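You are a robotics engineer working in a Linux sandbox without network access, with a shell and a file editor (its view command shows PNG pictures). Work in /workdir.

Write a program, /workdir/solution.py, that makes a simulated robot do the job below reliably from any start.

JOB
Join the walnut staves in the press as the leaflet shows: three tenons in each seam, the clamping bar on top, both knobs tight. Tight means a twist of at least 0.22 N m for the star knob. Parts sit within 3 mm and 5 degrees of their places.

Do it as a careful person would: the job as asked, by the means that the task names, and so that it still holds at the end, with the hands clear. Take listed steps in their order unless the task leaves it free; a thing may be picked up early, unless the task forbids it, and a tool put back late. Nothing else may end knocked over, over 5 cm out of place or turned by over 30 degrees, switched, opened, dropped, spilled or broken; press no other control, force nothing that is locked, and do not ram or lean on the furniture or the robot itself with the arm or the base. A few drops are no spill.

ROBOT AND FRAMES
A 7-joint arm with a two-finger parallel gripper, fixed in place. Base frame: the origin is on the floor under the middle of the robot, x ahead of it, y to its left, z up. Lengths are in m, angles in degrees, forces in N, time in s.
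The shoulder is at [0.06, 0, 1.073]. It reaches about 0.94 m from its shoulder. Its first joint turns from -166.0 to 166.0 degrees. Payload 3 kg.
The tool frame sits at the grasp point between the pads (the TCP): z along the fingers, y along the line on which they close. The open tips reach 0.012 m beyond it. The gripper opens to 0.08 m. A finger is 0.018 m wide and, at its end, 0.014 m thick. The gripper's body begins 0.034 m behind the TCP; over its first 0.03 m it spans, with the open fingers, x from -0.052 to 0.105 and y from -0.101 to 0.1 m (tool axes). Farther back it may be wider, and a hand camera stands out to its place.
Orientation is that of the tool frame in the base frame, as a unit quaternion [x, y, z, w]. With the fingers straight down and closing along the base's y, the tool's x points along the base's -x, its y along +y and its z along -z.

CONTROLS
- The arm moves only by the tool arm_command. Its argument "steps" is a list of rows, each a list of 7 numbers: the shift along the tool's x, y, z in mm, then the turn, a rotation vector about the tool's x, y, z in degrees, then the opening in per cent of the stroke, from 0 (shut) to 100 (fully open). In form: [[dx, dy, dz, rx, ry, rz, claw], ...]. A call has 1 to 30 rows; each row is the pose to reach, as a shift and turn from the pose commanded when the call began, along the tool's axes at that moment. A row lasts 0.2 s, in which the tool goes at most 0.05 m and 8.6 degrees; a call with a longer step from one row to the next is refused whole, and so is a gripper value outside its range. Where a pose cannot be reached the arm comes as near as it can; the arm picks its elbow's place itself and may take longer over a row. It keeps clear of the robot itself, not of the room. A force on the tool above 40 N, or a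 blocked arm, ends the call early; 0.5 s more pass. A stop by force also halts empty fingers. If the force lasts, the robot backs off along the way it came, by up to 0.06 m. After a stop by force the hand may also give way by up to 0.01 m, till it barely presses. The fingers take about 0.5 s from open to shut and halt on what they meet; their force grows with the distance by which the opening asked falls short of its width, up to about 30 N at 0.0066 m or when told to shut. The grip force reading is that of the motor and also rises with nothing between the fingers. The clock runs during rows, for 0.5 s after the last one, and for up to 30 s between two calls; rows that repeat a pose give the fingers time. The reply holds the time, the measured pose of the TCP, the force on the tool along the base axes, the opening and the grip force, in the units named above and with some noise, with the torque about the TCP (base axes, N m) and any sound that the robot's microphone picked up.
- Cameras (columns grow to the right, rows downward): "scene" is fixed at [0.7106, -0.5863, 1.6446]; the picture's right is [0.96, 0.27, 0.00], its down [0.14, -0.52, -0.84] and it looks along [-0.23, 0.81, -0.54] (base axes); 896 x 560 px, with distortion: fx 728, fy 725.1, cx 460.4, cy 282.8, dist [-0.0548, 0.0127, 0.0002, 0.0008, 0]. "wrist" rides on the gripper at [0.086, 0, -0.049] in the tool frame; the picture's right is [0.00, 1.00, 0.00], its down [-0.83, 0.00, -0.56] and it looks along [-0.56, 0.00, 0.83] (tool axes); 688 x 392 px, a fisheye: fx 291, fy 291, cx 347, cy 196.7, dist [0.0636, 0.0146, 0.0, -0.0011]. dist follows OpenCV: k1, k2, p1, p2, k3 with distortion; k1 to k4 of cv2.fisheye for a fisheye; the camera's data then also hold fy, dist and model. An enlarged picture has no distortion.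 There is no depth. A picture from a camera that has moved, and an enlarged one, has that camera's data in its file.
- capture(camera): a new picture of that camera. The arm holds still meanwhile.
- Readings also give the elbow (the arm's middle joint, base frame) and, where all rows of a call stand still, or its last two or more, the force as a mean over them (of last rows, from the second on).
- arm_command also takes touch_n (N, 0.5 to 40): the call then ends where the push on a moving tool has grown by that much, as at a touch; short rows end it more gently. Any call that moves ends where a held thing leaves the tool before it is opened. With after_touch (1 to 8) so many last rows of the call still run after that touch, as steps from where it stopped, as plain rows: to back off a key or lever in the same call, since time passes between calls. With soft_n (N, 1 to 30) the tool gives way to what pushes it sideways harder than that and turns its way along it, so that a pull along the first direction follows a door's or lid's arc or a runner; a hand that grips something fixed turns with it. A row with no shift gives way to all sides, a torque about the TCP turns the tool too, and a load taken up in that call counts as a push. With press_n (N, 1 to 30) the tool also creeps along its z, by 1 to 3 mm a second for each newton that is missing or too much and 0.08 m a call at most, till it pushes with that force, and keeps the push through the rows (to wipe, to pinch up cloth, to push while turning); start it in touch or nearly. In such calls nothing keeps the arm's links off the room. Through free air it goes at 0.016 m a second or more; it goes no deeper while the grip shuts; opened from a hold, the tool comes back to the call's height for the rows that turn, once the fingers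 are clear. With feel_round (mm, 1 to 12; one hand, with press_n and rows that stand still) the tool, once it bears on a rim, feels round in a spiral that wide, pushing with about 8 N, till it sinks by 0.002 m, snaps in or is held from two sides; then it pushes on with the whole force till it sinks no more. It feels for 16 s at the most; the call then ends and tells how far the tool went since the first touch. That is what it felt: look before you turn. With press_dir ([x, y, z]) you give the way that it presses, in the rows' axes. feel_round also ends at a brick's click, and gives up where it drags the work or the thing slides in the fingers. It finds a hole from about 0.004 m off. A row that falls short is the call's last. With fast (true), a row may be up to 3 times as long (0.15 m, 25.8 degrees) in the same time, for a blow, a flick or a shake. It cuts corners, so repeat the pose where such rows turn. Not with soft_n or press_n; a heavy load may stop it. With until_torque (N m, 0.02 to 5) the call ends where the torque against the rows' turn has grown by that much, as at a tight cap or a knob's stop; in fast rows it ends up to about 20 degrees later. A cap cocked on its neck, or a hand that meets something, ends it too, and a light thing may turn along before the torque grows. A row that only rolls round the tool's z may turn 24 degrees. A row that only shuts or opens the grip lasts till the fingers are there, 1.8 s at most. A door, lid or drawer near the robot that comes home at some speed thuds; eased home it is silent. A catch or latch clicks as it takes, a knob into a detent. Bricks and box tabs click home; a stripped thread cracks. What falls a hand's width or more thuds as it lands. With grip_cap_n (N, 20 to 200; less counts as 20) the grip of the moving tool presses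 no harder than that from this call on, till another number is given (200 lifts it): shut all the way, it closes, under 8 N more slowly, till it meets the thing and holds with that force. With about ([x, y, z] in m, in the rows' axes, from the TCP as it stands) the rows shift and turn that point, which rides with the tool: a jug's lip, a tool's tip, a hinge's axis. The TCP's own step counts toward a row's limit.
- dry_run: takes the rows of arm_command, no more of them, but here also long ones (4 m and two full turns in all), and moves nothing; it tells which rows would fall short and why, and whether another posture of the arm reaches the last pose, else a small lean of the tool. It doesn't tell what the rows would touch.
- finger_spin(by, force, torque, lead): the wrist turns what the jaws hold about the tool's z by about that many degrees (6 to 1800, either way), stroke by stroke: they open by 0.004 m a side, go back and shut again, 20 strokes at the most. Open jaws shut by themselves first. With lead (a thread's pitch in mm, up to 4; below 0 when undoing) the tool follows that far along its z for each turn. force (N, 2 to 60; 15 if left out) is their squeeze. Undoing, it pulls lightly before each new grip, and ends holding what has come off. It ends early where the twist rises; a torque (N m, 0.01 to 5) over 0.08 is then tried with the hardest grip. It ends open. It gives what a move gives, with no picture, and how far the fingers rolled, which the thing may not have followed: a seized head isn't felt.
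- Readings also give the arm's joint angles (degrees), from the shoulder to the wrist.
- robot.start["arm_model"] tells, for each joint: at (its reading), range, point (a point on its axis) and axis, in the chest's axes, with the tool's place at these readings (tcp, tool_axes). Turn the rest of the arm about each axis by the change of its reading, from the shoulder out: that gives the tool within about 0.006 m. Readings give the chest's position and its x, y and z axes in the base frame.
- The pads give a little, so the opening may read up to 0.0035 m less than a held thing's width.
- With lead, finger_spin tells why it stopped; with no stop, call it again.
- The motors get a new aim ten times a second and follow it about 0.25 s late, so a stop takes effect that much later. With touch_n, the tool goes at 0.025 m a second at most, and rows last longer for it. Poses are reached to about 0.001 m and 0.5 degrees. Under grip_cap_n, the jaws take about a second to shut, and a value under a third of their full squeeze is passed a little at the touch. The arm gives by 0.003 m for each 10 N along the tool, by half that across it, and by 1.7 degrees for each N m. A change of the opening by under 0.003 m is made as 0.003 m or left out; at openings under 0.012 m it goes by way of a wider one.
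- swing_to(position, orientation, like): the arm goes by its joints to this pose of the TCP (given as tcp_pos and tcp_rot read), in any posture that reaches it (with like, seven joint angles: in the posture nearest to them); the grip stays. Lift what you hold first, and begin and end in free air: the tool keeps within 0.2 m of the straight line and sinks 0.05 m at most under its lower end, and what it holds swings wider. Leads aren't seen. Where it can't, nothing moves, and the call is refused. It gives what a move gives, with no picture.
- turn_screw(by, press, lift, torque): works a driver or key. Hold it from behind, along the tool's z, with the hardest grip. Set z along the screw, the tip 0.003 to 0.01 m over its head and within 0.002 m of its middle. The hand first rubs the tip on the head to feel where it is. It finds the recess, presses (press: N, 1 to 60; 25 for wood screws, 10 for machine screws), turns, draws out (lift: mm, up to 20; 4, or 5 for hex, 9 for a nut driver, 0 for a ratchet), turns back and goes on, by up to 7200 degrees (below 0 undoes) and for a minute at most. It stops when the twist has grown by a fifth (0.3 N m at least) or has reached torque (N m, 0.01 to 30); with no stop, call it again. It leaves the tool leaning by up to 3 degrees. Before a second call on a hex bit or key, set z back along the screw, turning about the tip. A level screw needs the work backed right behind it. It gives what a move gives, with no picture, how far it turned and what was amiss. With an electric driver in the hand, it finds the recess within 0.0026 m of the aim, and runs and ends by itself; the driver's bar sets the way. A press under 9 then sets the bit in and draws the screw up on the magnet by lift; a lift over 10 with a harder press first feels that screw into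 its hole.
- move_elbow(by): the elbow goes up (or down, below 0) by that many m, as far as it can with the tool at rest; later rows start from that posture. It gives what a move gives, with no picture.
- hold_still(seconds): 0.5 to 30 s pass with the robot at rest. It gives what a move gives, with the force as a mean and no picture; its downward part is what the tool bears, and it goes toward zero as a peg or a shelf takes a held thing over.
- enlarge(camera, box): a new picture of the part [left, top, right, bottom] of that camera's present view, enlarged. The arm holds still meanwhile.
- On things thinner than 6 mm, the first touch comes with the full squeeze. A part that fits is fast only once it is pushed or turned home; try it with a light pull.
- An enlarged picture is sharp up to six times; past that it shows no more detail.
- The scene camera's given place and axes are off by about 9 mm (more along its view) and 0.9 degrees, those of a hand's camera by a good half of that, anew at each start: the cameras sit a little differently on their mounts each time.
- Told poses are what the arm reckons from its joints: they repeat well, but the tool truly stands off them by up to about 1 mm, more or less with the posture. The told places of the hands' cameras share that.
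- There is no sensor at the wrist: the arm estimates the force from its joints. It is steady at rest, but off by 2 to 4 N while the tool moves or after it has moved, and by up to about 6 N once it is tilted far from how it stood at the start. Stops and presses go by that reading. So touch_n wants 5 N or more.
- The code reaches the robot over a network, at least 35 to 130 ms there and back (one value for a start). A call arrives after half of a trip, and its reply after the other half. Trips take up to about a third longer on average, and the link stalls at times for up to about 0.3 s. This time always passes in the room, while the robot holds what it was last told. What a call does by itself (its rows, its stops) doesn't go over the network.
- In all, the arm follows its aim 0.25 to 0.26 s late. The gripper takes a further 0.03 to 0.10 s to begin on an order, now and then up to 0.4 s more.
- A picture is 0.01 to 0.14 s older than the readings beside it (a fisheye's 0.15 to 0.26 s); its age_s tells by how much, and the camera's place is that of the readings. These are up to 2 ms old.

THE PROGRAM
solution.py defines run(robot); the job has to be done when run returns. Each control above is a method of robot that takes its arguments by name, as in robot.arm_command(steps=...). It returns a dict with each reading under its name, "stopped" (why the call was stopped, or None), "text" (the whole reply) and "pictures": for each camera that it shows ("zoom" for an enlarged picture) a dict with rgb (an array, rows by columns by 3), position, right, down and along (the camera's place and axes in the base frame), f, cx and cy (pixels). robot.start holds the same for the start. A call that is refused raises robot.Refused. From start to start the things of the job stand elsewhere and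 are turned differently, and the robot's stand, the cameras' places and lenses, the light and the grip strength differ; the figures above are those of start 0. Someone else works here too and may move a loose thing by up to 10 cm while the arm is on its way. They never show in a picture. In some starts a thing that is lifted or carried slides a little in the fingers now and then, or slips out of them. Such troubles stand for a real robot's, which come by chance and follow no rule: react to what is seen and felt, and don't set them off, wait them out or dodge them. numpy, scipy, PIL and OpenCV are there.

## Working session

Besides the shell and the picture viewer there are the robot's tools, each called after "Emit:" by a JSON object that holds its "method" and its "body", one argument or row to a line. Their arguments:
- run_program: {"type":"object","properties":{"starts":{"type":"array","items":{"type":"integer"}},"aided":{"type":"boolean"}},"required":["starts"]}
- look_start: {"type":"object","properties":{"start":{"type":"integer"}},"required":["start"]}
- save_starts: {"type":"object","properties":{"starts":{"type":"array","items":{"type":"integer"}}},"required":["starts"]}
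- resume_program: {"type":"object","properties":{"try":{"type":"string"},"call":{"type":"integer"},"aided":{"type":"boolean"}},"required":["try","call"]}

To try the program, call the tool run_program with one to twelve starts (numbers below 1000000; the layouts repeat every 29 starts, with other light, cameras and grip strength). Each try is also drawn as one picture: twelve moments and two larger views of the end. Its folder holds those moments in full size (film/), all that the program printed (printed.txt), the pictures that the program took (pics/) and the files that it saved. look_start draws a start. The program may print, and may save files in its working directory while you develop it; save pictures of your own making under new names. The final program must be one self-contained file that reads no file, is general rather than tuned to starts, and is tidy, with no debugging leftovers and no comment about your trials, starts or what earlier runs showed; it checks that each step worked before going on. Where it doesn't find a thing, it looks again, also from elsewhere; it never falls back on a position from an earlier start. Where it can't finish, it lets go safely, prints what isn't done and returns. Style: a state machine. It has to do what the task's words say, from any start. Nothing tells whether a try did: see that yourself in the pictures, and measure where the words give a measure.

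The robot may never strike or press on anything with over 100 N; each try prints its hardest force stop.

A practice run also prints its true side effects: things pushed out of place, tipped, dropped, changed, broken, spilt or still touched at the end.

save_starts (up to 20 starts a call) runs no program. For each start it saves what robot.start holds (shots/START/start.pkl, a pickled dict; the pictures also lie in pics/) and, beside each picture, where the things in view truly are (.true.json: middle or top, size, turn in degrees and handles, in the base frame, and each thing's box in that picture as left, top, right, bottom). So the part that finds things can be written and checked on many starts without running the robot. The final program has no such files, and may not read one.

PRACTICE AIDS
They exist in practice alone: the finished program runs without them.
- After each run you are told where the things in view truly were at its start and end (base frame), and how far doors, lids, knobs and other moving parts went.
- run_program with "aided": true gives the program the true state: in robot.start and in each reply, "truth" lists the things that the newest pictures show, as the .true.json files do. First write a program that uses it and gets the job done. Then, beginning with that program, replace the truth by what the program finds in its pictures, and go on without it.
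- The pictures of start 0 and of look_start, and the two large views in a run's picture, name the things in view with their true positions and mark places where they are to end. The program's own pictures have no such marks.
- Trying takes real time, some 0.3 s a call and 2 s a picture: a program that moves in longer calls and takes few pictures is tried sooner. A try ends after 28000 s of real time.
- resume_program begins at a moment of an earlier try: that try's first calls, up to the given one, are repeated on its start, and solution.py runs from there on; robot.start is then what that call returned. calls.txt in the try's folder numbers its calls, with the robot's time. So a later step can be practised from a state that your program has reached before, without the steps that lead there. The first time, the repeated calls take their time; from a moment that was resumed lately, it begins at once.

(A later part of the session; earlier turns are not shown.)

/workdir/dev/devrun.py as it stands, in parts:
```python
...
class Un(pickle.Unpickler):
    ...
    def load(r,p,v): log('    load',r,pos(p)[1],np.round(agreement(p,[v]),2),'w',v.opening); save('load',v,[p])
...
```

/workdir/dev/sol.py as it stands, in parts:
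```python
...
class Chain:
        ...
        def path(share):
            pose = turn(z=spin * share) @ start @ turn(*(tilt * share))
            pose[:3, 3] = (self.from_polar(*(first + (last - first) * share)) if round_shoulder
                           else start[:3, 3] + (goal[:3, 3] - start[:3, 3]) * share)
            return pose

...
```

```bash
cd /workdir; cat src/70_plan.py
```

```text
# ---------------------------------------------------------------- choosing errands, places and routes

SEAT_DEPTH = {FIRST_STAVE: CHEEK_HEIGHT, INNER_STAVE: TENON_OUT, LAST_STAVE: TENON_OUT, TENON: TENON_LENGTH - TENON_OUT,
              BAR: ROD_HEIGHT - 4 * STAVE_HEIGHT, KNOB: KNOB_CATCH}
HOVER, SLIDE_LIFT = 8 * MM, 2 * MM
LOWEST_LEVEL, SMALL_LOAD_LEVEL = TABLE + 0.153, TABLE + 0.115
LANES = (-0.135, -0.17, -0.21)
KNOB_START_ROLL = -140.0
KNOB_CLEAR = 0.052
DETOUR_COST = 2.2
LAST_RESORT = 0.3


class Errand:
    """A part, the grip, swivel and margins with which it is taken, and the pose that it is to have, if that is settled.

    It goes to its seat in the press, is carried, slid or dragged to a better place on the bench, or is turned upright.
    """

    def __init__(self, part, take, goal, way):
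        self.part, self.goal, self.way = part, goal, way
        self.grip, self.swivel, self.margins = take


SEAT, CARRY, SLIDE, DRAG, TURN = "seat", "carry", "slide", "drag", "turn"


class Planner:
    def __init__(self, chain, bench):
        self.chain, self.bench = chain, bench
        self.failed = []

    def has_failed(self, tool):
        """Whether two grips have already failed at about this pose of the tool."""
        return sum(np.abs(tool - other)[:3, 3].max() < 2 * MM and np.abs(tool - other).max() < 0.04 for other in self.failed) > 1

    def next_errand(self):
        """The step that is due, unless a part has fallen or should first be moved to where the hand can get at it."""
        bench, due = self.bench, len(self.bench.built)
        errand = next(filter(None, (self.salvage(part) for part in bench.loose if part.sightings)), None)
        if errand:
            return errand
        standing = [part for part in bench.loose if not part.sightings]
        for kind, steps in sorted(bench.turns().items(), key=lambda item: -item[1][0]):
            parts = [part for part in standing if part.kind is kind and kind is not TENON]
            for part, step in zip(sorted(parts, key=lambda part: -self.cost(part, steps[-1])), steps):
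                budget = self.cost(part, step) - DETOUR_COST
                errand = self.shift_aside(part, step, budget, 1.0)
                if not errand and budget == math.inf:
                    errand = self.shift_aside(part, step, budget, LAST_RESORT) or self.drag_clear(part)
                if errand:
                    return errand
        kind = STEPS[due][0]
        last = bench.turns()[kind][-1]
        for margins in (1.0, LAST_RESORT):
            errands = list(filter(None, (self.fetch(part, due, margins=margins) for part in standing if part.kind is kind)))
            if errands:
                return min(errands, key=lambda errand: errand.grip.cost - 0.9 * min(self.cost(errand.part, last), 30))
        return None

    def salvage(self, part):
        """The next errand for a fallen part.

        A stave is first stood on the bench, where its edges can be told apart. A tenon waits till it is due.
        """
        due = len(self.bench.built)
        is_due = part.kind is STEPS[due][0]
        if part.kind is TENON:
            return is_due and (self.fetch(part, due) or self.righting(part) or self.righting(part, gain=0)
                               or self.fetch(part, due, margins=LAST_RESORT)
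                               or self.righting(part, margins=LAST_RESORT, gain=0) or self.drag_clear(part))
        return (is_due and part.kind not in STAVES and self.fetch(part, due, limit=5)
                or self.righting(part) or self.drag_clear(part) or self.righting(part, margins=LAST_RESORT))

    def righting(self, part, pose=None, margins=1.0, limit=math.inf, gain=1):
        """The best way to take a fallen part so that it is then upright, or that many grips nearer to it; or None."""
        pose = part.pose if pose is None else pose
        most = max(grips_to_right(part.kind, pose) - gain, 0)
        costs = {grip: cost + (slant_of(grip.on(pose)) / 40) ** 2 for grip, cost, left in turnings(part.kind)
                 if grip.risk < limit and left <= most and grip.suits(pose)}
        for take in self.takes(self.bench.obstacles(part), pose, sorted(costs, key=costs.get), margins=margins):
            return Errand(part, take, None, TURN)
        return None

    def is_handy(self, part, pose, limit, gain=1):
        """Whether a grip that costs less than the limit will get a part on from a pose."""
        if grips_to_right(part.kind, pose):
            return self.righting(part, pose, limit=limit, gain=gain)
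        return self.fetch(part, self.bench.turns()[part.kind][0], right_way_up(part.kind, pose), limit)

    def cost(self, part, step, pose=None, limit=math.inf):
        errand = self.fetch(part, step, pose, limit)
        return errand.grip.cost if errand else math.inf

    def takes(self, obstacles, pose, grips, gap=0.5 * MM, margins=1.0):
        """Those of the grips with which a part at a pose can be reached and lifted, each with a swivel and the margins."""
        room = Room(self.chain, obstacles, margins)
        beside = Room(self.chain, [body for body in obstacles if body not in (self.bench.surroundings, self.bench.rack)])
        for grip in grips:
            tool, shape = grip.on(pose), grip.kind.shape
            if (self.chain.may_reach(tool) and grip.suits(pose) and room.hand_gap(tool, grip.opening) >= gap
                    and not self.has_failed(tool)):
                way = grip.way_up(pose)
                swivel = room.swivel_for(way, grip.opening, gap=gap)
                least = min(beside.body_gap(pose, shape), 0.0) - 2 * MM
                if (swivel is not None and beside.body_gap(tool @ inverse(grip.hold), shape) > least
                        and self.hub(room, way[-1], LOWEST_LEVEL, (swivel, swivel), grip.opening, None) is not None):
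                    yield grip, swivel, margins

    def still_takes(self, errand):
        """Whether an errand's grip still has room, now that its part has been measured from close by."""
        part, grip = errand.part, errand.grip
        room = Room(self.chain, self.bench.obstacles(part), errand.margins, LEEWAY / 2)
        return room.admits(grip.way_up(part.pose)[:3], grip.opening, gap=-1 * MM, swivel=errand.swivel)

    def spin_grip(self, knob):
        """The tool pose and the swivel for a grip across the lobes of a knob on its rod, with room to roll both ways."""
        room = Room(self.chain, self.bench.obstacles(knob))
        tools = [upright(*knob.pose[:3, 3], yaw_of(knob.pose) + yaw) @ grips_for(KNOB)[0].hold for yaw in range(0, 360, 60)]
        tool = min(tools, key=lambda tool: abs(self.chain.roll(tool) + 75))
        return tool, room.swivel_for([tool], KNOB_CLEAR) or 0.0

    def seat_for(self, room, step, hold, width, near, gap=2 * MM):
        """A seat and a swivel for a part that is held in the given way; of several, the one with the least turning."""
        kind, place = STEPS[step]
        if kind is KNOB and slant_of(hold) > 4:
            return None
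        wanted = KNOB_START_ROLL if kind is KNOB else self.chain.roll(near)
        seats = [self.bench.press.pose @ place @ turn(z=yaw) for yaw in range(0, 360, 30 if kind is KNOB else 180)]
        for seat in sorted(seats, key=lambda seat: abs(self.chain.roll(seat @ hold) - wanted)):
            swivel = room.swivel_for(column_over(seat @ hold, SEAT_DEPTH[kind] + HOVER), width + 0.014, gap=gap)
            if swivel is not None:
                return seat, swivel
        return None

    def fetch(self, part, step, pose=None, limit=math.inf, margins=1.0):
        """The best way to bring a part to its seat when a step is due, or None.

        A later step and a new pose have to leave more room.
        """
        gap = 0.5 * MM + 2 * MM * (step > len(self.bench.built)) + 2.5 * MM * (pose is not None)
        pose = part.pose if pose is None else pose
        obstacles = self.bench.foreseen(step, part)
        room, seats = Room(self.chain, obstacles), {}
        grips = (grip for grip in grips_for(part.kind) if grip.firm and grip.cost < limit)
        for take in self.takes(obstacles, pose, grips, gap, margins):
            grip = take[0]
            key = grip.hold.tobytes()
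            if key not in seats:
                seats[key] = self.seat_for(room, step, grip.hold, grip.width, grip.on(pose))
            if seats[key]:
                return Errand(part, take, seats[key][0], SEAT)
        return None

    def free_places(self, part, stance):
        """Places on the bench with room for a part in a stance, each with whether it is a mere shift.

        Those that are near the part and far from the bench's edge come first.
        """
        bench, here = self.bench, upright(*part.middle()[:2, 3], 0, yaw_of(part.pose))
        places = [(far, bench.press.pose @ turn(z=way) @ shift(far) @ turn(z=-way) @ bench.local(here), True)
                  for far in np.arange(0.02, 0.15, 0.02) for way in range(0, 360, 30)]
        for x, y, yaw in itertools.product(np.arange(-0.52, 0.53, 0.04), np.arange(-0.2, 0.2, 0.03), (0, 90)):
            place = at_height(bench.press.pose @ upright(x, y, 0, yaw), 0)
            places.append((0.15 + np.linalg.norm(place[:3, 3] - here[:3, 3]), place, False))
        room = Room(self.chain, bench.obstacles(part, bench.surroundings))
        spare = 0.01 if abs(stance[2, 2]) > 0.99 else 0.05
        places.sort(key=lambda entry: entry[0] + 6 * max(0.0, LANES[0] - 0.01 - bench.local(entry[1])[1, 3]))
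        return [(place, shifted) for _, place, shifted in places
                if bench.on_top(Part(part.kind, place @ stance).outline(), 1.5 * spare)
                and room.body_gap(place @ stance, part.shape) > spare]

    def shift_aside(self, part, step, budget, margins):
        """A way to move a part to where it can be fetched when its step is due, or at least gripped firmly.

        Both grips together have to cost less than the budget.
        """
        obstacles = self.bench.obstacles(part)
        grips = (grip for grip in grips_for(part.kind) if grip.cost < budget)
        takes = list(itertools.islice(self.takes(obstacles, part.pose, grips, margins=margins), 30))
        if not takes:
            return None
        takes = [take for take in takes if take[0].cost < takes[0][0].cost + 3]
        budget -= takes[0][0].cost
        room, can_carry = Room(self.chain, obstacles), any(take[0].firm for take in takes)
        stance = shift(z=TABLE + part.kind.height)
        places = [(place @ stance, shifted) for place, shifted in self.free_places(part, stance) if shifted or can_carry]
        tests = [lambda pose, limit=limit: self.fetch(part, step, pose, min(limit, budget)) for limit in (1.1, 2.6, 5)]
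        if not can_carry and budget == math.inf:
            firm = [grip for grip in grips_for(part.kind) if grip.firm and grip.cost < 8]
            tests.append(lambda pose: next(self.takes(obstacles, pose, firm), None))
        for test, (pose, shifted) in itertools.product(tests, places):
            errands = (self.move_to(room, part, take, pose @ turn(z=yaw), shifted and not yaw)
                       for take in takes for yaw in np.arange(0, 360, part.kind.period))
            errand = test(pose) and next(filter(None, errands), None)
            if errand:
                return errand
        return None

    def drag_clear(self, part):
        """The errand that drags a part to the nearest place on the bench where it can be gripped."""
        bench, kind = self.bench, part.kind
        obstacles = bench.obstacles(part)
        room, beside = Room(self.chain, obstacles), Room(self.chain, bench.obstacles(part, bench.surroundings))
        choices = itertools.product(both_ways(0.2, 0.4) if kind.is_long else [0], (0, 15, 30, -12), range(0, 360, 15))
        grips = sorted((TipGrip(part, *choice) for choice in choices), key=lambda grip: grip.cost)
        takes = list(itertools.islice(self.takes(obstacles, part.pose, grips, margins=LAST_RESORT), 24))
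        least = min(beside.body_gap(raised(part.pose, 2 * MM), kind.shape), 2 * MM) - 1.5 * MM
        for far, way in itertools.product(np.arange(0.02, 0.45, 0.02) if takes else (), range(0, 360, 15)):
            way = bench.press.pose[:3, :3] @ turn(z=way)[:3, 0]
            moves = [shift(*share * far * way) for share in np.linspace(0, 1, 2 + int(far / 0.01))]
            landed = resting(kind, moves[-1] @ part.pose)
            if (bench.on_top(Part(kind, landed).outline(), 0.03) and beside.body_gap(landed, kind.shape) > 0.01
                    and all(beside.body_gap(raised(move @ part.pose, 2 * MM), kind.shape) > least for move in moves)
                    and self.is_handy(part, landed, 4, gain=kind is not TENON)):
                for take in takes:
                    if room.admits([move @ take[0].on(part.pose) for move in moves], 0.0, gap=-2 * MM, swivel=take[1]):
                        return Errand(part, take, moves[-1] @ part.pose, DRAG)
        return None

    def move_to(self, room, part, take, pose, shifted):
        """The errand that slides or carries a part to a pose, if there is room for it."""
        grip, swivel, _ = take
        column = column_over(pose @ grip.hold, LOOK_HEIGHT[part.kind])
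        if shifted and not grip.firm and room.admits(column, grip.opening, swivel=swivel):
            way = straight(raised(grip.on(part.pose), SLIDE_LIFT), raised(column[0], SLIDE_LIFT), 0.015)
            beside = Room(self.chain, self.bench.obstacles(part, self.bench.surroundings))
            least = min(beside.body_gap(part.pose, part.shape), 3 * MM) - 1 * MM
            if (room.admits(way, grip.width, swivel=swivel)
                    and all(beside.body_gap(tool @ inverse(grip.hold), part.shape) > least for tool in way)):
                return Errand(part, take, pose, SLIDE)
        return Errand(part, take, pose, CARRY) if grip.firm and room.swivel_for(column, grip.opening) is not None else None

    def delivery(self, errand, arm):
        """Brings an errand's goal into line with how its part truly lies in the hand, and gives the route to above it.

        A part that cannot be seated so goes to a free place, if possible to one from which it is easily taken.
        """
        part, width = errand.part, errand.grip.width
        room, hold = Room(self.chain, self.bench.obstacles(), leeway=LEEWAY / 2), inverse(part.pose)
        if errand.way == SEAT:
            errand.goal, swivel = self.seat_for(room, len(self.bench.built), hold, width, arm.pose, gap=0.0) or (None, None)
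            route = swivel is not None and self.route(arm, raised(errand.goal @ hold, SEAT_DEPTH[part.kind] + 2 * HOVER), swivel)
            if route:
                return route
            errand.way, errand.goal = CARRY, None
        planned, others = [errand.goal] * (errand.goal is not None), self.resting_places(errand, arm.pose, room)
        for pose in itertools.islice(itertools.chain(planned, others), 100):
            swivel = room.swivel_for(column_over(pose @ hold, clear_height(part.kind, pose)), width + 0.014, gap=-0.5 * MM)
            route = swivel is not None and self.route(arm, raised(pose @ hold, 0.04), swivel)
            if route:
                errand.goal = pose
                return route
        raise Trouble(f"there is no place for the {part.kind.name}")

    def resting_places(self, errand, near, room):
        """Poses on the bench in which the held part can be let go: by the best stance, the handiest and the nearest."""
        part, opening, hold = errand.part, errand.grip.width + 0.014, inverse(errand.part.pose)
        for _, stance, settled in stances_for(part.kind, hold, opening):
            places = self.free_places(Part(part.kind, near @ part.pose), stance)
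            for limit, (place, _) in itertools.product((1.3, 6, None), places):
                turned = [place @ turn(z=yaw) for yaw in range(0, 360, 60 if part.kind is KNOB else 180)]
                for place in sorted(turned, key=lambda place: abs(self.chain.roll(place @ stance @ hold) + 45)):
                    if (room.admits([place @ stance @ hold], opening, gap=-0.5 * MM)
                            and (limit is None or self.is_handy(part, place @ settled, limit))):
                        yield place @ stance

    def route(self, arm, goal, swivel=0.0):
        """The lowest route to a goal in free air, or None. A hand that is nearer level than upright goes by the joints.

        A small part may go lower than the rest, so that it does not bounce off the bench if it falls.
        """
        room, load = Room(self.chain, self.bench.obstacles(), leeway=LEEWAY), self.bench.held
        ends, swivels, opening = (arm.pose, goal), (arm.swivel, swivel), max(arm.opening, arm.width)
        hang = 0.03 if load is None else max(tool[2, 3] - apply(tool, load.outline())[:, 2].min() for tool in ends)
        rod_top, heights = self.bench.press.pose[2, 3] + ROD_HEIGHT, [tool[2, 3] for tool in ends]
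        lowest, over_all = max(min(heights), LOWEST_LEVEL), max(*heights, rod_top + KNOB_HEIGHT + 0.015 + hang)
        levels = list(np.linspace(lowest, over_all, 1 + math.ceil((over_all - lowest) / 0.06)))
        if load and not load.kind.is_long and min(heights) < SMALL_LOAD_LEVEL:
            levels.insert(0, SMALL_LOAD_LEVEL)
        for gap, level in itertools.product((0.012, 0.004) if max(map(slant_of, ends)) < 50 else (), levels):
            hubs = [self.hub(room, tool, level, (aside, 0.0), opening, load) for tool, aside in zip(ends, swivels)]
            poses = all(hub is not None for hub in hubs) and self.across(room, hubs, opening, gap)
            if poses:
                return Route(hubs[0], poses, [], goal, swivel)
        for level in np.arange(lowest, over_all + 0.2, 0.05):
            hubs = [self.hub(room, tool, level, (aside, aside), opening, load) for tool, aside in zip(ends, swivels)]
            postures = all(hub is not None for hub in hubs) and self.by_joints(room, *map(room.joints, hubs, swivels), opening)
            if postures:
                return Route(hubs[0], [], postures, goal, swivel)
        return None

    def hub(self, room, pose, level, swivels, opening, load):
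        """The place at a level or higher, above a pose or near that, which can be reached from it in a straight line.

        The first swivel is kept on the way, the second one is taken there.
        """
        bearing, distance, height = self.chain.polar(pose[:3, 3])
        least = min(0.0, room.hand_gap(pose, opening), room.limb_gap(room.joints(pose, swivels[0])),
                    0.0 if load is None else room.body_gap(pose @ load.pose, load.shape)) - 1 * MM
        hub = pose.copy()
        for nearer in sorted(np.arange(-0.1, 0.25, 0.02), key=abs):
            hub[:3, 3] = self.chain.from_polar(bearing, distance - nearer, max(level, height))
            if (room.admits([hub], opening, load, max(least, -0.01), swivels[1])
                    and room.admits(straight(pose, hub), opening, load, least, swivels[0])):
                return hub
        return None

    def across(self, room, hubs, opening, gap):
        """The poses of a free way between two hubs, straight or through a lane in front of the press.

        The hand turns on the way, or where it enters the lane if that keeps it farther from the bench's edge.
        """
        away, ways = self.bench.press.pose[:3, 1], [hubs]
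        for lane in LANES:
            entry, end = (shift(*away * min(lane - self.bench.local(hub)[1, 3], 0)) @ hub for hub in hubs)
            ways += [[hubs[0], entry, *turned, end, hubs[1]] for turned in ([], [shift(*(entry - end)[:3, 3]) @ end])]
        for way in ways:
            poses = [pose for leg in itertools.pairwise(way) for pose in self.chain.sweep(*leg)]
            spare = [min(np.linalg.norm(pose[:2, 3] - hub[:2, 3]) for hub in hubs) for pose in poses]
            if room.admits(poses, opening, self.bench.held, np.minimum(0.15 * np.array(spare), gap) - 1 * MM):
                return poses
        return None

    def by_joints(self, room, first, last, opening):
        """The postures of a free way from one to another, on which the shoulder raises the arm as far as need be."""
        shares = np.linspace(0, 1, 1 + 5 * max(3, math.ceil(np.abs(last - first).max() / 25)))[:, None]
        for rise in (0, 12, 24, 36, 48):
            postures = first + (last - first) * shares - rise * np.sin(np.pi * shares) * np.eye(7)[1]
            if all(room.fits_posture(joints, opening, self.bench.held, 0.012) for joints in postures):
                return list(postures[::5])
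        return None
```

```bash
cd /workdir; ls runs | tail -20; ls runs/031_start147; cat runs/031_start147/printed.txt | head -30; sed -n '405,440p' runs/031_start147/calls.txt | cut -c1-260; cat dev/snap.py; cat dev/mkres.sh; cat dev/stub.py; cat dev/devrun.py
```

```text
030_start7
030_start8
031_start145
031_start146
031_start147
031_start148
031_start149
031_start150
031_start151
031_start152
031_start153
031_start154
031_start155
031_start156
032_start147
033_start147
033_start149
033_start153
033_start155
033_start156
calls.txt
film
film.png
pics
printed.txt
solution.py
Trouble in state run_down: the knob does not spin: the arm has no room for the strokes
Trouble in state survey: there is no free way for the hand
Trouble in state survey: there is no free way for the hand
Trouble in state survey: there is no free way for the hand
Trouble in state survey: there is no free way for the hand
Trouble in state survey: there is no free way for the hand
Trouble in state survey: there is no free way for the hand
Trouble in state survey: there is no free way for the hand
Trouble in state survey: there is no free way for the hand
Trouble in state survey: there is no free way for the hand
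Trouble in state survey: there is no free way for the hand
Trouble in state survey: there is no free way for the hand
Trouble in state survey: there is no free way for the hand
Trouble in state survey: there is no free way for the hand
Trouble in state survey: there is no free way for the hand
Trouble in state survey: there is no free way for the hand
Trouble in state survey: there is no free way for the hand
Trouble in state survey: there is no free way for the hand
Trouble in state survey: there is no free way for the hand
Trouble in state survey: there is no free way for the hand
Trouble in state survey: there is no free way for the hand
Trouble in state survey: there is no free way for the hand
Trouble in state survey: there is no free way for the hand
Trouble in state survey: there is no free way for the hand
Trouble in state survey: there is no free way for the hand
Trouble in state survey: there is no free way for the hand
Trouble in state survey: there is no free way for the hand
Trouble in state survey: there is no free way for the hand
Trouble in state survey: there is no free way for the hand
Trouble in state survey: there is no free way for the hand
405 842.6 s arm_command
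406 844.4 s arm_command
407 846.2 s arm_command
408 846.3 s enlarge
409 854.6 s arm_command
410 856.0 s arm_command
411 858.0 s arm_command
412 858.0 s enlarge
413 862.7 s arm_command
414 862.8 s enlarge
415 867.0 s arm_command
416 869.2 s arm_command
417 871.1 s arm_command
418 872.3 s arm_command
419 873.1 s arm_command
420 915.4 s finger_spin
421 916.6 s arm_command
422 917.6 s arm_command
423 918.7 s arm_command
424 919.7 s arm_command
425 921.0 s arm_command
426 922.0 s arm_command
427 923.3 s arm_command
428 924.3 s arm_command
429 925.5 s arm_command
430 926.5 s arm_command
431 927.6 s arm_command
432 928.6 s arm_command
433 929.8 s arm_command
434 930.7 s arm_command
435 931.9 s arm_command
436 932.8 s arm_command
437 934.0 s arm_command
438 935.0 s arm_command
439 936.2 s arm_command
440 937.1 s arm_command
"""offline: load a snapshot of a run"""
import sys,os,pickle,glob
sys.path.insert(0,'/workdir/dev')
from dbg import *
KINDS={k.name:k for k in vars(sol).values() if isinstance(k,Kind)}
class Un(pickle.Unpickler):
    def persistent_load(s,i): return None if i=='robot' else KINDS[i[1:]] if i[0]=='K' else KINDS[i[1:]].shape
def snap(run,name): return Un(open(glob.glob(f'/workdir/runs/{run}/snap/{name}*')[0],'rb')).load()[0]
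def calls(run): return pickle.load(open(f'/workdir/runs/{run}/rec.pkl','rb'))[1]
def show(run,a,b):
    C=calls(run)
    for i in range(a-1,b):
        n,kw,c=C[i]
        print(i+1,n,{k:(v if k!='steps' else (len(v),np.round(v[-1],1))) for k,v in kw.items() if k not in('orientation','press_dir')},*([c.get('tcp_pos'),c.get('joint angles'),c.get('force'),(c.get('stopped') or '')[:60]] if isinstance(c,dict) else [c]))
#!/bin/bash
# mkres RUN SNAP 'stop expr' ['hook stmts']
cat > /workdir/solution.py <<P
import sys; sys.path.insert(0,'/workdir/dev')
def run(robot):
    import devrun, numpy as np, sol
    def hook(job):
        job.troubles=job.dead_ends=0; job.n0=len(job.bench.built)
        if not hasattr(job.eyes.mount,'grey'): job.eyes.mount.grey=None
        ${4:-pass}
    devrun.main(robot,snap='/workdir/runs/$1/snap/$2.pkl',stop=lambda job,name: $3,hook=hook)
P
import sys; sys.path.insert(0,'/workdir/dev')
def run(robot):
    import devrun; devrun.main(robot,stop=lambda job,name: job.troubles>=12)
"""dev harness: logging, snapshots, resume"""
import sys,os,io,pickle,time,traceback,functools
import numpy as np, cv2
import rec, sol, dbg
from sol import *
from dbg import mm, overlay
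KINDS={k.name:k for k in vars(sol).values() if isinstance(k,Kind)}
LOG=open('log.txt','w')
class G: robot=None; job=None; base=0; t=0; reply={}; depth=0; quiet=0
def ncalls(): return G.base+len(G.robot.calls)
def log(*a): print(f'[{ncalls()} {G.t:.0f}s]',*a,file=LOG,flush=True)
class Pk(pickle.Pickler):
    def persistent_id(s,o):
        if o is G.robot: return 'robot'
        if isinstance(o,Kind): return 'K'+o.name
        if isinstance(o,Shape):
            for k in KINDS.values():
                if k.shape is o: return 'S'+k.name
class Un(pickle.Unpickler):
    def persistent_load(s,i): return G.robot if i=='robot' else KINDS[i[1:]] if i[0]=='K' else KINDS[i[1:]].shape
def loc(p):
    b=G.job.bench or getattr(G,'bench',None)
    return np.round(mm(twist_of(b.local(p) if b else p)),1)
def pos(part):
    if part.held: return 'held',np.round(mm(twist_of(G.job.errand.grip.hold@part.pose)),2)
    return loc(part.pose)
def describe(e):
    g=e.grip; t=g.on(e.part.pose); l=twist_of(g.lean)[3]
    return f'{e.way} {e.part.kind.name} {type(g).__name__[:4]} at {loc(e.part.pose)} lean{lean_of(e.part.pose):.0f} o{g.hold[0,3]*1000:.0f} slant{slant_of(t):.0f} l{l:.0f} sw{e.swivel:.0f} m{e.margins} cost{g.cost:.1f} -> {e.goal is not None and loc(e.goal)}'
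def after(owner,name,fn):
    if not hasattr(owner,name): return
    f=getattr(owner,name)
    @functools.wraps(f)
    def w(*a,**k):
        r=f(*a,**k)
        try: fn(r,*a,**k)
        except Exception: log('LOGERR',name,traceback.format_exc())
        return r
    setattr(owner,name,w)
def save(name,view,bodies,others=()):
    os.makedirs('ov',exist_ok=True); cv2.imwrite(f'ov/{ncalls()}_{name}.jpg',overlay(view,bodies,others))
def install():
    def noted(r,arm,reply):
        G.t=reply['time_s']; G.reply=reply
        if G.robot.calls and G.job and (reply['stopped'] or reply.get('heard')): log('      stop:',(reply['stopped'] or '')[:150],'heard:',reply.get('heard'),'F',reply['force'],'w',reply['width'],'at',loc(arm.pose)[:3])
    after(Arm,'note',noted)
    def shot(v,*a,**k): G.view=v
    after(Eyes,'shoot',shot)
    def bench(r,b,*a): G.bench=b
    after(Bench,'__init__',bench)
    after(Arm,'touch',lambda r,arm,*g,**k: log('    touch',np.round(mm(twist_of(inverse(g[-1])@arm.pose)),1),'F',G.reply['force'],'w',arm.width))
    after(Arm,'press',lambda r,arm,*g,**k: log('    press',k,np.round(mm(twist_of(inverse(G.job.seat_pose)@arm.pose@G.job.bench.held.pose)),1) if G.job.bench.held and G.job.seat_pose is not None else '','F',G.reply['force'],'w',arm.width))
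    after(Lookout,'calibrate',lambda r,s,v: log('    mounts',np.round(mm(twist_of(s.eyes.mount.error)),1),mm(twist_of(s.bench.press.pose))))
    after(Lookout,'find_leaflet',lambda r,s,v: log('    leaflet',s.bench.leaflet and loc(s.bench.leaflet.pose)))
    after(Lookout,'take_stock',lambda r,s,v: [log('    stock',p.kind.name,loc(p.pose),round(quality_of(p,v,s.bench.in_view(p),MM),2)) for p in [*s.bench.loose,s.bench.rack] if p and not s.bench.in_rack(p)])
    after(sol,'tick_ratios',lambda r,st,v,o: (log('    ticks',np.round(r,2)),save('id',v,[st],o)))
    after(Lookout,'inspect_rack',lambda r,s: log('    rack',s.bench.rack and loc(s.bench.rack.pose),[round(quality_of(p,[G.view],s.bench.in_view(p),0.4*MM),2) for p in s.bench.loose if p.kind is TENON]))
    def conf(r,s,p,*a): o=s.bench.in_view(p); log('    confirm',r,loc(p.pose),round(quality_of(p,[G.view],o),2)); save('confirm',G.view,[p],o)
    after(Lookout,'confirm',conf)
    def load(r,p,v): log('    load',r,pos(p)[1],np.round(agreement(p,[v]),2),'w',v.opening); save('load',v,[p])
    after(sol,'fit_in_hand',load); after(sol,'fit_swung',load)
    def ends(r,s): p=s.bench.held; log('    ends',pos(p)[1],np.round(agreement(p,[G.view],s.bench.things(),'end',0.7*MM),2)); save('ends',G.view,[p],s.bench.things())
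    after(Lookout,'measure_ends',lambda r,s,p: (log('    ends',loc(p.pose)),save('ends',G.view,[p],s.bench.in_view(p))))
    after(Arm,'twist_after',lambda r,arm,a: log('    twist',a,round(r,2),'w',arm.width))
    def built(r,s,p,*a): log('    built',loc(p.pose),r,round(quality_of(p,[G.view],s.bench.in_view(p)),2)); save('built',G.view,[p],s.bench.in_view(p))
    after(Lookout,'measure_built',built); after(Lookout,'measure_knob',built)
    def fallen(r,kind,spot,views,known,others):
        log('    fallen',kind.name,loc(shift(*spot))[:3],r and (loc(r.pose),round(lean_of(r.pose)),round(quality_of(r,views,others),2)))
        for i,v in enumerate(views): save(f'fallen{i}',v,[r] if r else [],others)
    after(sol,'find_fallen',fallen)
    after(Planner,'delivery',lambda r,s,e,a: log('    deliver',e.way,loc(e.goal),'lean',round(lean_of(e.goal)),'slant',round(slant_of(r.goal)),'sw',r.swivel,'joints'*bool(r.postures),'miny',min([loc(p)[1] for p in r.poses]+[0])))
    after(Planner,'next_errand',lambda r,s: log('    errand',r and describe(r)))
    try:
        import devmore; devmore.install(sys.modules[__name__])
    except ImportError: pass
    for name,f in list(vars(Job).items()):
        if callable(f) and f.__code__.co_argcount==1 and name not in('report','check_grip'):
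            def make(name,f):
                @functools.wraps(f)
                def w(s):
                    if G.depth: return f(s)
                    os.makedirs('snap',exist_ok=True)
                    with open(f'snap/{ncalls()}_{name}.pkl','wb') as o: Pk(o).dump((s,name,ncalls()))
                    t=time.process_time(); log(name); G.depth=1
                    try: return f(s)
                    except (Trouble,G.robot.Refused) as e: log('TROUBLE',name,e); raise
                    except Exception: log('TROUBLE',traceback.format_exc()); raise
                    finally:
                        G.depth=0
                        if time.process_time()-t>6: log(f'    cpu {time.process_time()-t:.0f}s')
                        if G.stop and G.stop(s,name): raise SystemExit
                return w
            setattr(Job,name,make(name,f))
def load_snap(path):
    return Un(open(path,'rb')).load()
def main(robot,snap=None,stop=None,hook=None):
    G.robot=r=rec.Recorder(robot); G.stop=stop; install()
    try:
        if snap:
            job,name,G.base=load_snap(snap); G.job=job; job.arm.note(robot.start) if 'tcp_pos' in robot.start else None
            name=(hook and hook(job)) or name
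            job.run(getattr(job,name))
        else:
            G.job=job=Job(r); job.run(job.calibrate)
    except SystemExit: print('stopped on purpose')
    except Exception: traceback.print_exc(file=sys.stdout); log(traceback.format_exc())
    finally: r.save(); print('sim time',G.t)
```

```bash
cd /workdir; cat > /tmp/spins.py <<'E'
import sys,glob,pickle
sys.path.insert(0,'/workdir/dev')
import numpy as np
for d in sorted(glob.glob('/workdir/runs/03[0-3]_*/rec.pkl'))+sorted(glob.glob('/workdir/runs/02[6-8]_*/rec.pkl')):
    C=pickle.load(open(d,'rb'))[1]
    last=None; out=[]
    for i,(n,kw,c) in enumerate(C):
        if isinstance(c,dict) and 'joint angles' in c:
            if n=='finger_spin':
                out.append(f"{last[2]:.0f}>{c['joint angles'][2]:.0f}({last[6]:.0f}>{c['joint angles'][6]:.0f}){'T' if c['stopped'] and 'twist' in c['stopped'] else '!' if c['stopped'] else ''}")
            last=c['joint angles']
    if out: print(d.split('/')[-2],' '.join(out))
E
python3 /tmp/spins.py | head -60
```

```text
033_start147 -4>21(-32>19) 21>26(19>68) -8>11(-7>40) 11>17(40>89) 12>16(-90>-68)T 34>40(-50>-66)T
033_start149 -18>12(-32>26) 12>15(26>74) -10>12(-28>20) 12>17(20>70) 21>27(-49>-84)T 3>19(-49>-17)T
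033_start153 -7>15(-45>8) 15>16(8>56) -20>-0(-16>37) -0>2(37>85) 20>8(-91>42)T 2>20(-66>-41)T -12>-11(-83>-82)T 7>8(-91>-88)T
033_start155 -10>-19(-11>35) -19>-8(35>86) -11>-11(-13>36) -11>-14(36>83) -0>-11(-95>45)T 14>13(-88>-48)T
033_start156 -3>10(-35>18) 10>8(18>66) -11>6(-35>19) 6>6(19>68) 0>22(-54>-87)T 1>13(-57>-21)T
027_start100 6>10(-23>26) 10>8(26>73) -9>0(-25>23) 0>4(23>71) -3>-3(-50>-99)T 14>20(-45>-52)T
027_start101 13>26(-30>20) 26>27(20>69) -23>6(-7>40) 6>15(40>88) 10>15(-92>36)T 33>38(-50>-61)T
027_start102 -7>20(-29>24) 20>24(24>73) 14>19(-33>15) 19>22(15>64) 17>19(-55>-90)T 2>21(-51>-14)T
027_start103 -26>-9(-36>16) -9>11(16>69) -16>9(-33>18) 9>14(18>67) 18>24(-54>-88)T 2>9(-54>48)T
027_start105 3>8(-4>44) 8>8(44>92) -31>-12(-12>36) -12>-6(36>84) -14>-10(-96>-67)T 9>12(-88>-65)T
027_start106 2>5(-7>42) 5>3(42>91) -5>-7(-12>36) -7>-10(36>84) -6>-9(-96>31)T 11>6(-88>15)T
028_start115 -17>5(-13>42) 5>5(42>91) -21>-1(-12>40) -1>0(40>89) 0>13(-92>-58)T 2>18(-90>-61)T
028_start116 -9>9(-36>18) 9>7(18>66) -27>1(-39>10) 1>5(10>58) -0>13(-62>-40)T 0>1(-56>51)T
028_start120 -18>12(-31>26) 12>14(26>74) -13>11(-28>23) 11>16(23>71) 20>28(-48>-100)T 3>23(-49>-36)T
028_start123 -29>-16(-14>37) -16>9(37>90) -33>-26(-16>33) -26>-36(33>80) -26>-10(-99>46)T 12>25(-90>-51)T -19>-18(-76>-76)T -3>-3(-46>-46)T
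028_start125 -5>-13(-8>38) -13>-21(38>85) -16>-22(-39>7) -22>-28(7>54) -13>-15(-62>-37)T 4>3(-88>-67)T
028_start127 -3>10(-35>18) 10>8(18>67) -10>6(-34>19) 6>6(19>67) 0>14(-54>-42)T 2>2(-56>49)T
028_start128 -15>2(-30>20) 2>2(20>68) -15>-4(-27>20) -4>-2(20>69) -1>3(-50>-98)T 16>20(-48>-54)T
028_start131 -4>20(-28>25) 20>24(25>74) 14>20(-32>16) 20>22(16>64) 16>18(-57>-97)T 5>28(-50>-58)T
028_start139 -4>8(-8>44) 8>6(44>92) -10>3(-13>38) 3>2(38>87) 0>-2(-92>42)T 3>6(-88>15)T
028_start142 -8>17(-36>18) 17>19(18>67) -11>7(-8>42) 7>11(42>90) 17>14(-89>40)T 4>11(-56>45)T
028_start143 -15>9(-10>40) 9>10(40>88) -18>2(-10>43) 2>5(43>92) 21>22(-86>-58)T -0>16(-94>-61)T
```

```bash
cd /workdir; cat > solution.py <<'E'
import numpy as np
def show(tag,r): print(tag,r['time_s'],r['tcp_pos'],r['joint angles'],r['elbow'],r['force'],r['width'],r['stopped']); 
def run(robot):
    print(robot.start['text'][:1500])
    r=robot.arm_command(steps=[[0,0,0,0,0,0,65]]*2); show('rest',r)
    r=robot.arm_command(steps=[[0,0,-5*k,0,0,0,65] for k in range(1,11)],touch_n=15); show('up',r); print(r['text'][:600])
    r=robot.arm_command(steps=[[0,0,-5*k,0,0,0,65] for k in range(1,11)],touch_n=15); show('up',r); print(r['text'][:600])
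    r=robot.move_elbow(by=0.3); show('elbow',r); print(r['text'][:600])
    r=robot.arm_command(steps=[[0,0,-5*k,0,0,0,65] for k in range(1,6)],touch_n=15); show('up',r); print(r['text'][:600])
E
```

```text
(no output)
```

Emit:
{"method": "resume_program", "body": {
  "try": "031_start147",
  "call": 420
}}

```text
start 147: the program ran to its end; ended at 920 s after 5 calls; force stops 0; side effects: none; picture: runs/034_start147/film.png
truly, at the start (base frame, m): outer walnut stave middle [0.146, 0.58, 0.768], turned -130.0 degrees; small loose tenon middle [0.595, 0.166, 0.772], turned -41.0 degrees; small loose tenon middle [0.626, 0.202, 0.772], turned -41.0 degrees; small loose tenon middle [0.658, 0.239, 0.772], turned -41.0 degrees; inner walnut stave middle [0.033, 0.674, 0.768], turned 51.0 degrees; small loose tenon middle [0.627, 0.139, 0.772], turned -41.0 degrees; small loose tenon middle [0.658, 0.175, 0.772], turned -41.0 degrees; small loose tenon middle [0.689, 0.211, 0.772], turned -41.0 degrees; inner walnut stave middle [0.558, 0.25, 0.768], turned 43.0 degrees; small loose tenon middle [0.659, 0.111, 0.772], turned -41.0 degrees; small loose tenon middle [0.69, 0.147, 0.772], turned -41.0 degrees; small loose tenon middle [0.721, 0.184, 0.772], turned -41.0 degrees; outer walnut stave middle [0.099, 0.631, 0.768], turned 46.0 degrees; maple clamping bar middle [0.288, 0.35, 0.751], turned -48.0 degrees; star knob middle [0.17, 0.355, 0.751], turned 113.0 degrees; star knob middle [0.488, 0.079, 0.751], turned -58.0 degrees
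truly, at the end (base frame, m): outer walnut stave middle [0.355, 0.44, 0.786], turned 135.0 degrees; inner walnut stave middle [0.356, 0.439, 0.842], turned -45.0 degrees; inner walnut stave middle [0.356, 0.44, 0.898], turned -45.0 degrees; outer walnut stave middle [0.355, 0.44, 0.954], turned -45.0 degrees; maple clamping bar middle [0.356, 0.44, 0.993], turned -45.0 degrees; star knob middle [0.17, 0.355, 0.751], turned 113.0 degrees; star knob middle [0.232, 0.563, 1.021], turned -56.0 degrees; leaflet middle [0.311, 0.827, 0.873], turned -40.0 degrees
-0.1, 1.5, 1.6] 0.0516 None
time_s: 917.4
tcp_pos: [0.2322, 0.5632, 1.0286]
tcp_rot: [0.641, 0.768, 0.001, -0.005]
force: [-0.1, 1.5, 1.6]
moment: [-0.19, 0.13, 0.01]
width: 0.0516
grasp_force: 0.0
joint angles: [144.1, 50.3, -88.9, 109.5, 52.8, 77.0, 119.1]
elbow: [-0.09, 0.21, 1.2741]
out of reach, approached as far as the arm can: row 1 (row 1: the arm would meet the robot's body; short by 0.005 m and 0.0 degrees)
joints allow a turn about the tool's z of: [0.0, -350.0]
chest position: [-0.0001, 0.0, 1.0731]
chest axes: [[1.0, 0.0, 0.0], [0.0, 1.0, 0.0], [0.0, 0.0, 1.0]]
up 918.1 [0.2322, 0.5632, 1.0286] [144.1, 50.3, -88.9, 109.5, 52.8, 77.0, 119.1] [-0.09, 0.21, 1.2741] [0.0, 1.4, 1.5] 0.0516 None
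time_s: 918.1
tcp_pos: [0.2322, 0.5632, 1.0286]
tcp_rot: [0.641, 0.768, 0.001, -0.005]
force: [0.0, 1.4, 1.5]
moment: [-0.19, 0.14, 0.0]
width: 0.0516
grasp_force: 0.1
joint angles: [144.1, 50.3, -88.9, 109.5, 52.8, 77.0, 119.1]
elbow: [-0.09, 0.21, 1.2741]
out of reach, approached as far as the arm can: row 1 (row 1: the arm would meet the robot's body; short by 0.005 m and 0.0 degrees)
joints allow a turn about the tool's z of: [0.0, -350.0]
chest position: [-0.0001, 0.0, 1.0731]
chest axes: [[1.0, 0.0, 0.0], [0.0, 1.0, 0.0], [0.0, 0.0, 1.0]]
elbow 919.0 [0.2322, 0.5632, 1.0286] [144.1, 50.3, -88.9, 109.5, 52.8, 77.0, 119.1] [-0.09, 0.21, 1.2741] [-0.2, 1.5, 1.3] 0.0516 None
time_s: 919.0
tcp_pos: [0.2322, 0.5632, 1.0286]
tcp_rot: [0.641, 0.768, 0.001, -0.005]
force: [-0.2, 1.5, 1.3]
moment: [-0.17, 0.12, 0.01]
width: 0.0516
grasp_force: 0.1
joint angles: [144.1, 50.3, -88.9, 109.5, 52.8, 77.0, 119.1]
elbow: [-0.09, 0.21, 1.2741]
out of reach, approached as far as the arm can: row 1
chest position: [-0.0001, 0.0, 1.0731]
chest axes: [[1.0, 0.0, 0.0], [0.0, 1.0, 0.0], [0.0, 0.0, 1.0]]
up 919.8 [0.2322, 0.5632, 1.0286] [144.1, 50.3, -88.9, 109.5, 52.8, 77.0, 119.1] [-0.09, 0.21, 1.2741] [-0.1, 1.5, 1.4] 0.0516 None
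time_s: 919.8
tcp_pos: [0.2322, 0.5632, 1.0286]
tcp_rot: [0.641, 0.768, 0.001, -0.005]
force: [-0.1, 1.5, 1.4]
moment: [-0.18, 0.14, 0.01]
width: 0.0516
grasp_force: 0.1
joint angles: [144.1, 50.3, -88.9, 109.5, 52.8, 77.0, 119.1]
elbow: [-0.09, 0.21, 1.2741]
out of reach, approached as far as the arm can: row 1 (row 1: the arm would meet the robot's body; short by 0.005 m and 0.0 degrees)
joints allow a turn about the tool's z of: [0.0, -350.0]
chest position: [-0.0001, 0.0, 1.0731]
chest axes: [[1.0, 0.0, 0.0], [0.0, 1.0, 0.0], [0.0, 0.0, 1.0]]
```

```bash
cd /workdir; cat > solution.py <<'E'
import numpy as np
def show(tag,r): print(tag,r['time_s'],r['tcp_pos'],r['joint angles'],r['elbow'],r['width'],r['stopped']); 
def run(robot):
    print(robot.start['text'][:600]); print(robot.start.get('arm_model',{}).get('range'))
    for by in (30,60,90,120,180,240,360):
        r=robot.finger_spin(by=by, force=20, torque=0.3, lead=1.25); show(by,r); print([l for l in r['text'].split('\n') if 'roll' in l or 'stroke' in l or 'allow' in l])
E
```

```text
(no output)
```

Emit:
{"method": "resume_program", "body": {
  "try": "031_start147",
  "call": 419
}}

```text
start 147: the program ran to its end; ended at 998 s after 7 calls; force stops 0; side effects: none; picture: runs/035_start147/film.png
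truly, at the start (base frame, m): outer walnut stave middle [0.146, 0.58, 0.768], turned -130.0 degrees; small loose tenon middle [0.595, 0.166, 0.772], turned -41.0 degrees; small loose tenon middle [0.626, 0.202, 0.772], turned -41.0 degrees; small loose tenon middle [0.658, 0.239, 0.772], turned -41.0 degrees; inner walnut stave middle [0.033, 0.674, 0.768], turned 51.0 degrees; small loose tenon middle [0.627, 0.139, 0.772], turned -41.0 degrees; small loose tenon middle [0.658, 0.175, 0.772], turned -41.0 degrees; small loose tenon middle [0.689, 0.211, 0.772], turned -41.0 degrees; inner walnut stave middle [0.558, 0.25, 0.768], turned 43.0 degrees; small loose tenon middle [0.659, 0.111, 0.772], turned -41.0 degrees; small loose tenon middle [0.69, 0.147, 0.772], turned -41.0 degrees; small loose tenon middle [0.721, 0.184, 0.772], turned -41.0 degrees; outer walnut stave middle [0.099, 0.631, 0.768], turned 46.0 degrees; maple clamping bar middle [0.288, 0.35, 0.751], turned -48.0 degrees; star knob middle [0.17, 0.355, 0.751], turned 113.0 degrees; star knob middle [0.488, 0.079, 0.751], turned -58.0 degrees
truly, at the end (base frame, m): outer walnut stave middle [0.355, 0.44, 0.786], turned 135.0 degrees; inner walnut stave middle [0.356, 0.439, 0.842], turned -45.0 degrees; inner walnut stave middle [0.356, 0.44, 0.898], turned -45.0 degrees; outer walnut stave middle [0.355, 0.44, 0.954], turned -45.0 degrees; maple clamping bar middle [0.356, 0.44, 0.993], turned -45.0 degrees; star knob middle [0.17, 0.355, 0.751], turned 113.0 degrees; star knob middle [0.232, 0.563, 1.019], turned -75.0 degrees; leaflet middle [0.311, 0.827, 0.873], turned -40.0 degrees
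time_s: 873.1
tcp_pos: [0.2329, 0.5616, 1.0299]
tcp_rot: [0.79, -0.613, -0.001, -0.002]
force: [0.3, -2.5, -0.6]
moment: [-0.08, 0.1, 0.07]
width: 0.0373
grasp_force: 25.8
joint angles: [112.7, 11.8, -41.9, 113.3, 9.3, 57.9, -37.8]
elbow: [0.063, 0.136, 1.3701]
joints allow a turn about the tool's z of: [180.0, -170.0]
chest position: [-0.0001, -0.0001, 1.0731]
chest axes: [[1.0, 0.0, 0.0], [0.0, 1.0, 0.0001], [0.0, -0.0001, 1.0]]
[[-164.0, 164.0], [-99.0, 99.0], [-164.0, 164.0], [6.0, 174.0], [-164.0, 164.0], [-33.0, 179.0], [-209.0, 119.0]]
30 877.9 [0.2327, 0.5621, 1.0296] [103.8, 10.5, -32.4, 113.5, 6.9, 57.4, -6.5] [0.073, 0.1331, 1.371] 0.0572 None
['fingers rolled: 30.0', 'strokes: 1']
60 884.6 [0.2326, 0.5626, 1.0299] [87.9, 9.3, -15.6, 113.3, 3.0, 57.4, 56.3] [0.087, 0.1289, 1.3721] 0.0575 None
['fingers rolled: 60.0', 'strokes: 1']
90 898.1 [0.2329, 0.5625, 1.0293] [84.9, 9.3, -12.5, 113.3, 2.2, 57.3, 87.0] [0.0891, 0.128, 1.3719] 0.057 None
['fingers rolled: 90.0', 'strokes: 2']
120 919.1 [0.2324, 0.5628, 1.0286] [78.1, 9.2, -5.2, 113.3, 0.3, 57.4, 88.4] [0.0941, 0.1271, 1.372] 0.0564 None
['fingers rolled: 120.0', 'strokes: 2']
180 942.1 [0.2324, 0.5628, 1.0284] [69.8, 9.4, 3.5, 112.8, -1.4, 58.1, 89.6] [0.1012, 0.127, 1.3711] 0.0575 None
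['fingers rolled: 180.0', 'strokes: 3']
240 968.3 [0.2327, 0.5627, 1.0279] [52.5, 10.2, 21.6, 112.8, -5.2, 58.3, -28.0] [0.116, 0.1231, 1.37] 0.0575 None
['fingers rolled: 240.0', 'strokes: 3']
360 997.5 [0.2326, 0.5627, 1.0268] [45.9, 10.7, 28.7, 113.1, -7.6, 57.9, -26.3] [0.122, 0.1209, 1.37] 0.0575 None
['fingers rolled: 360.0', 'strokes: 4']
```

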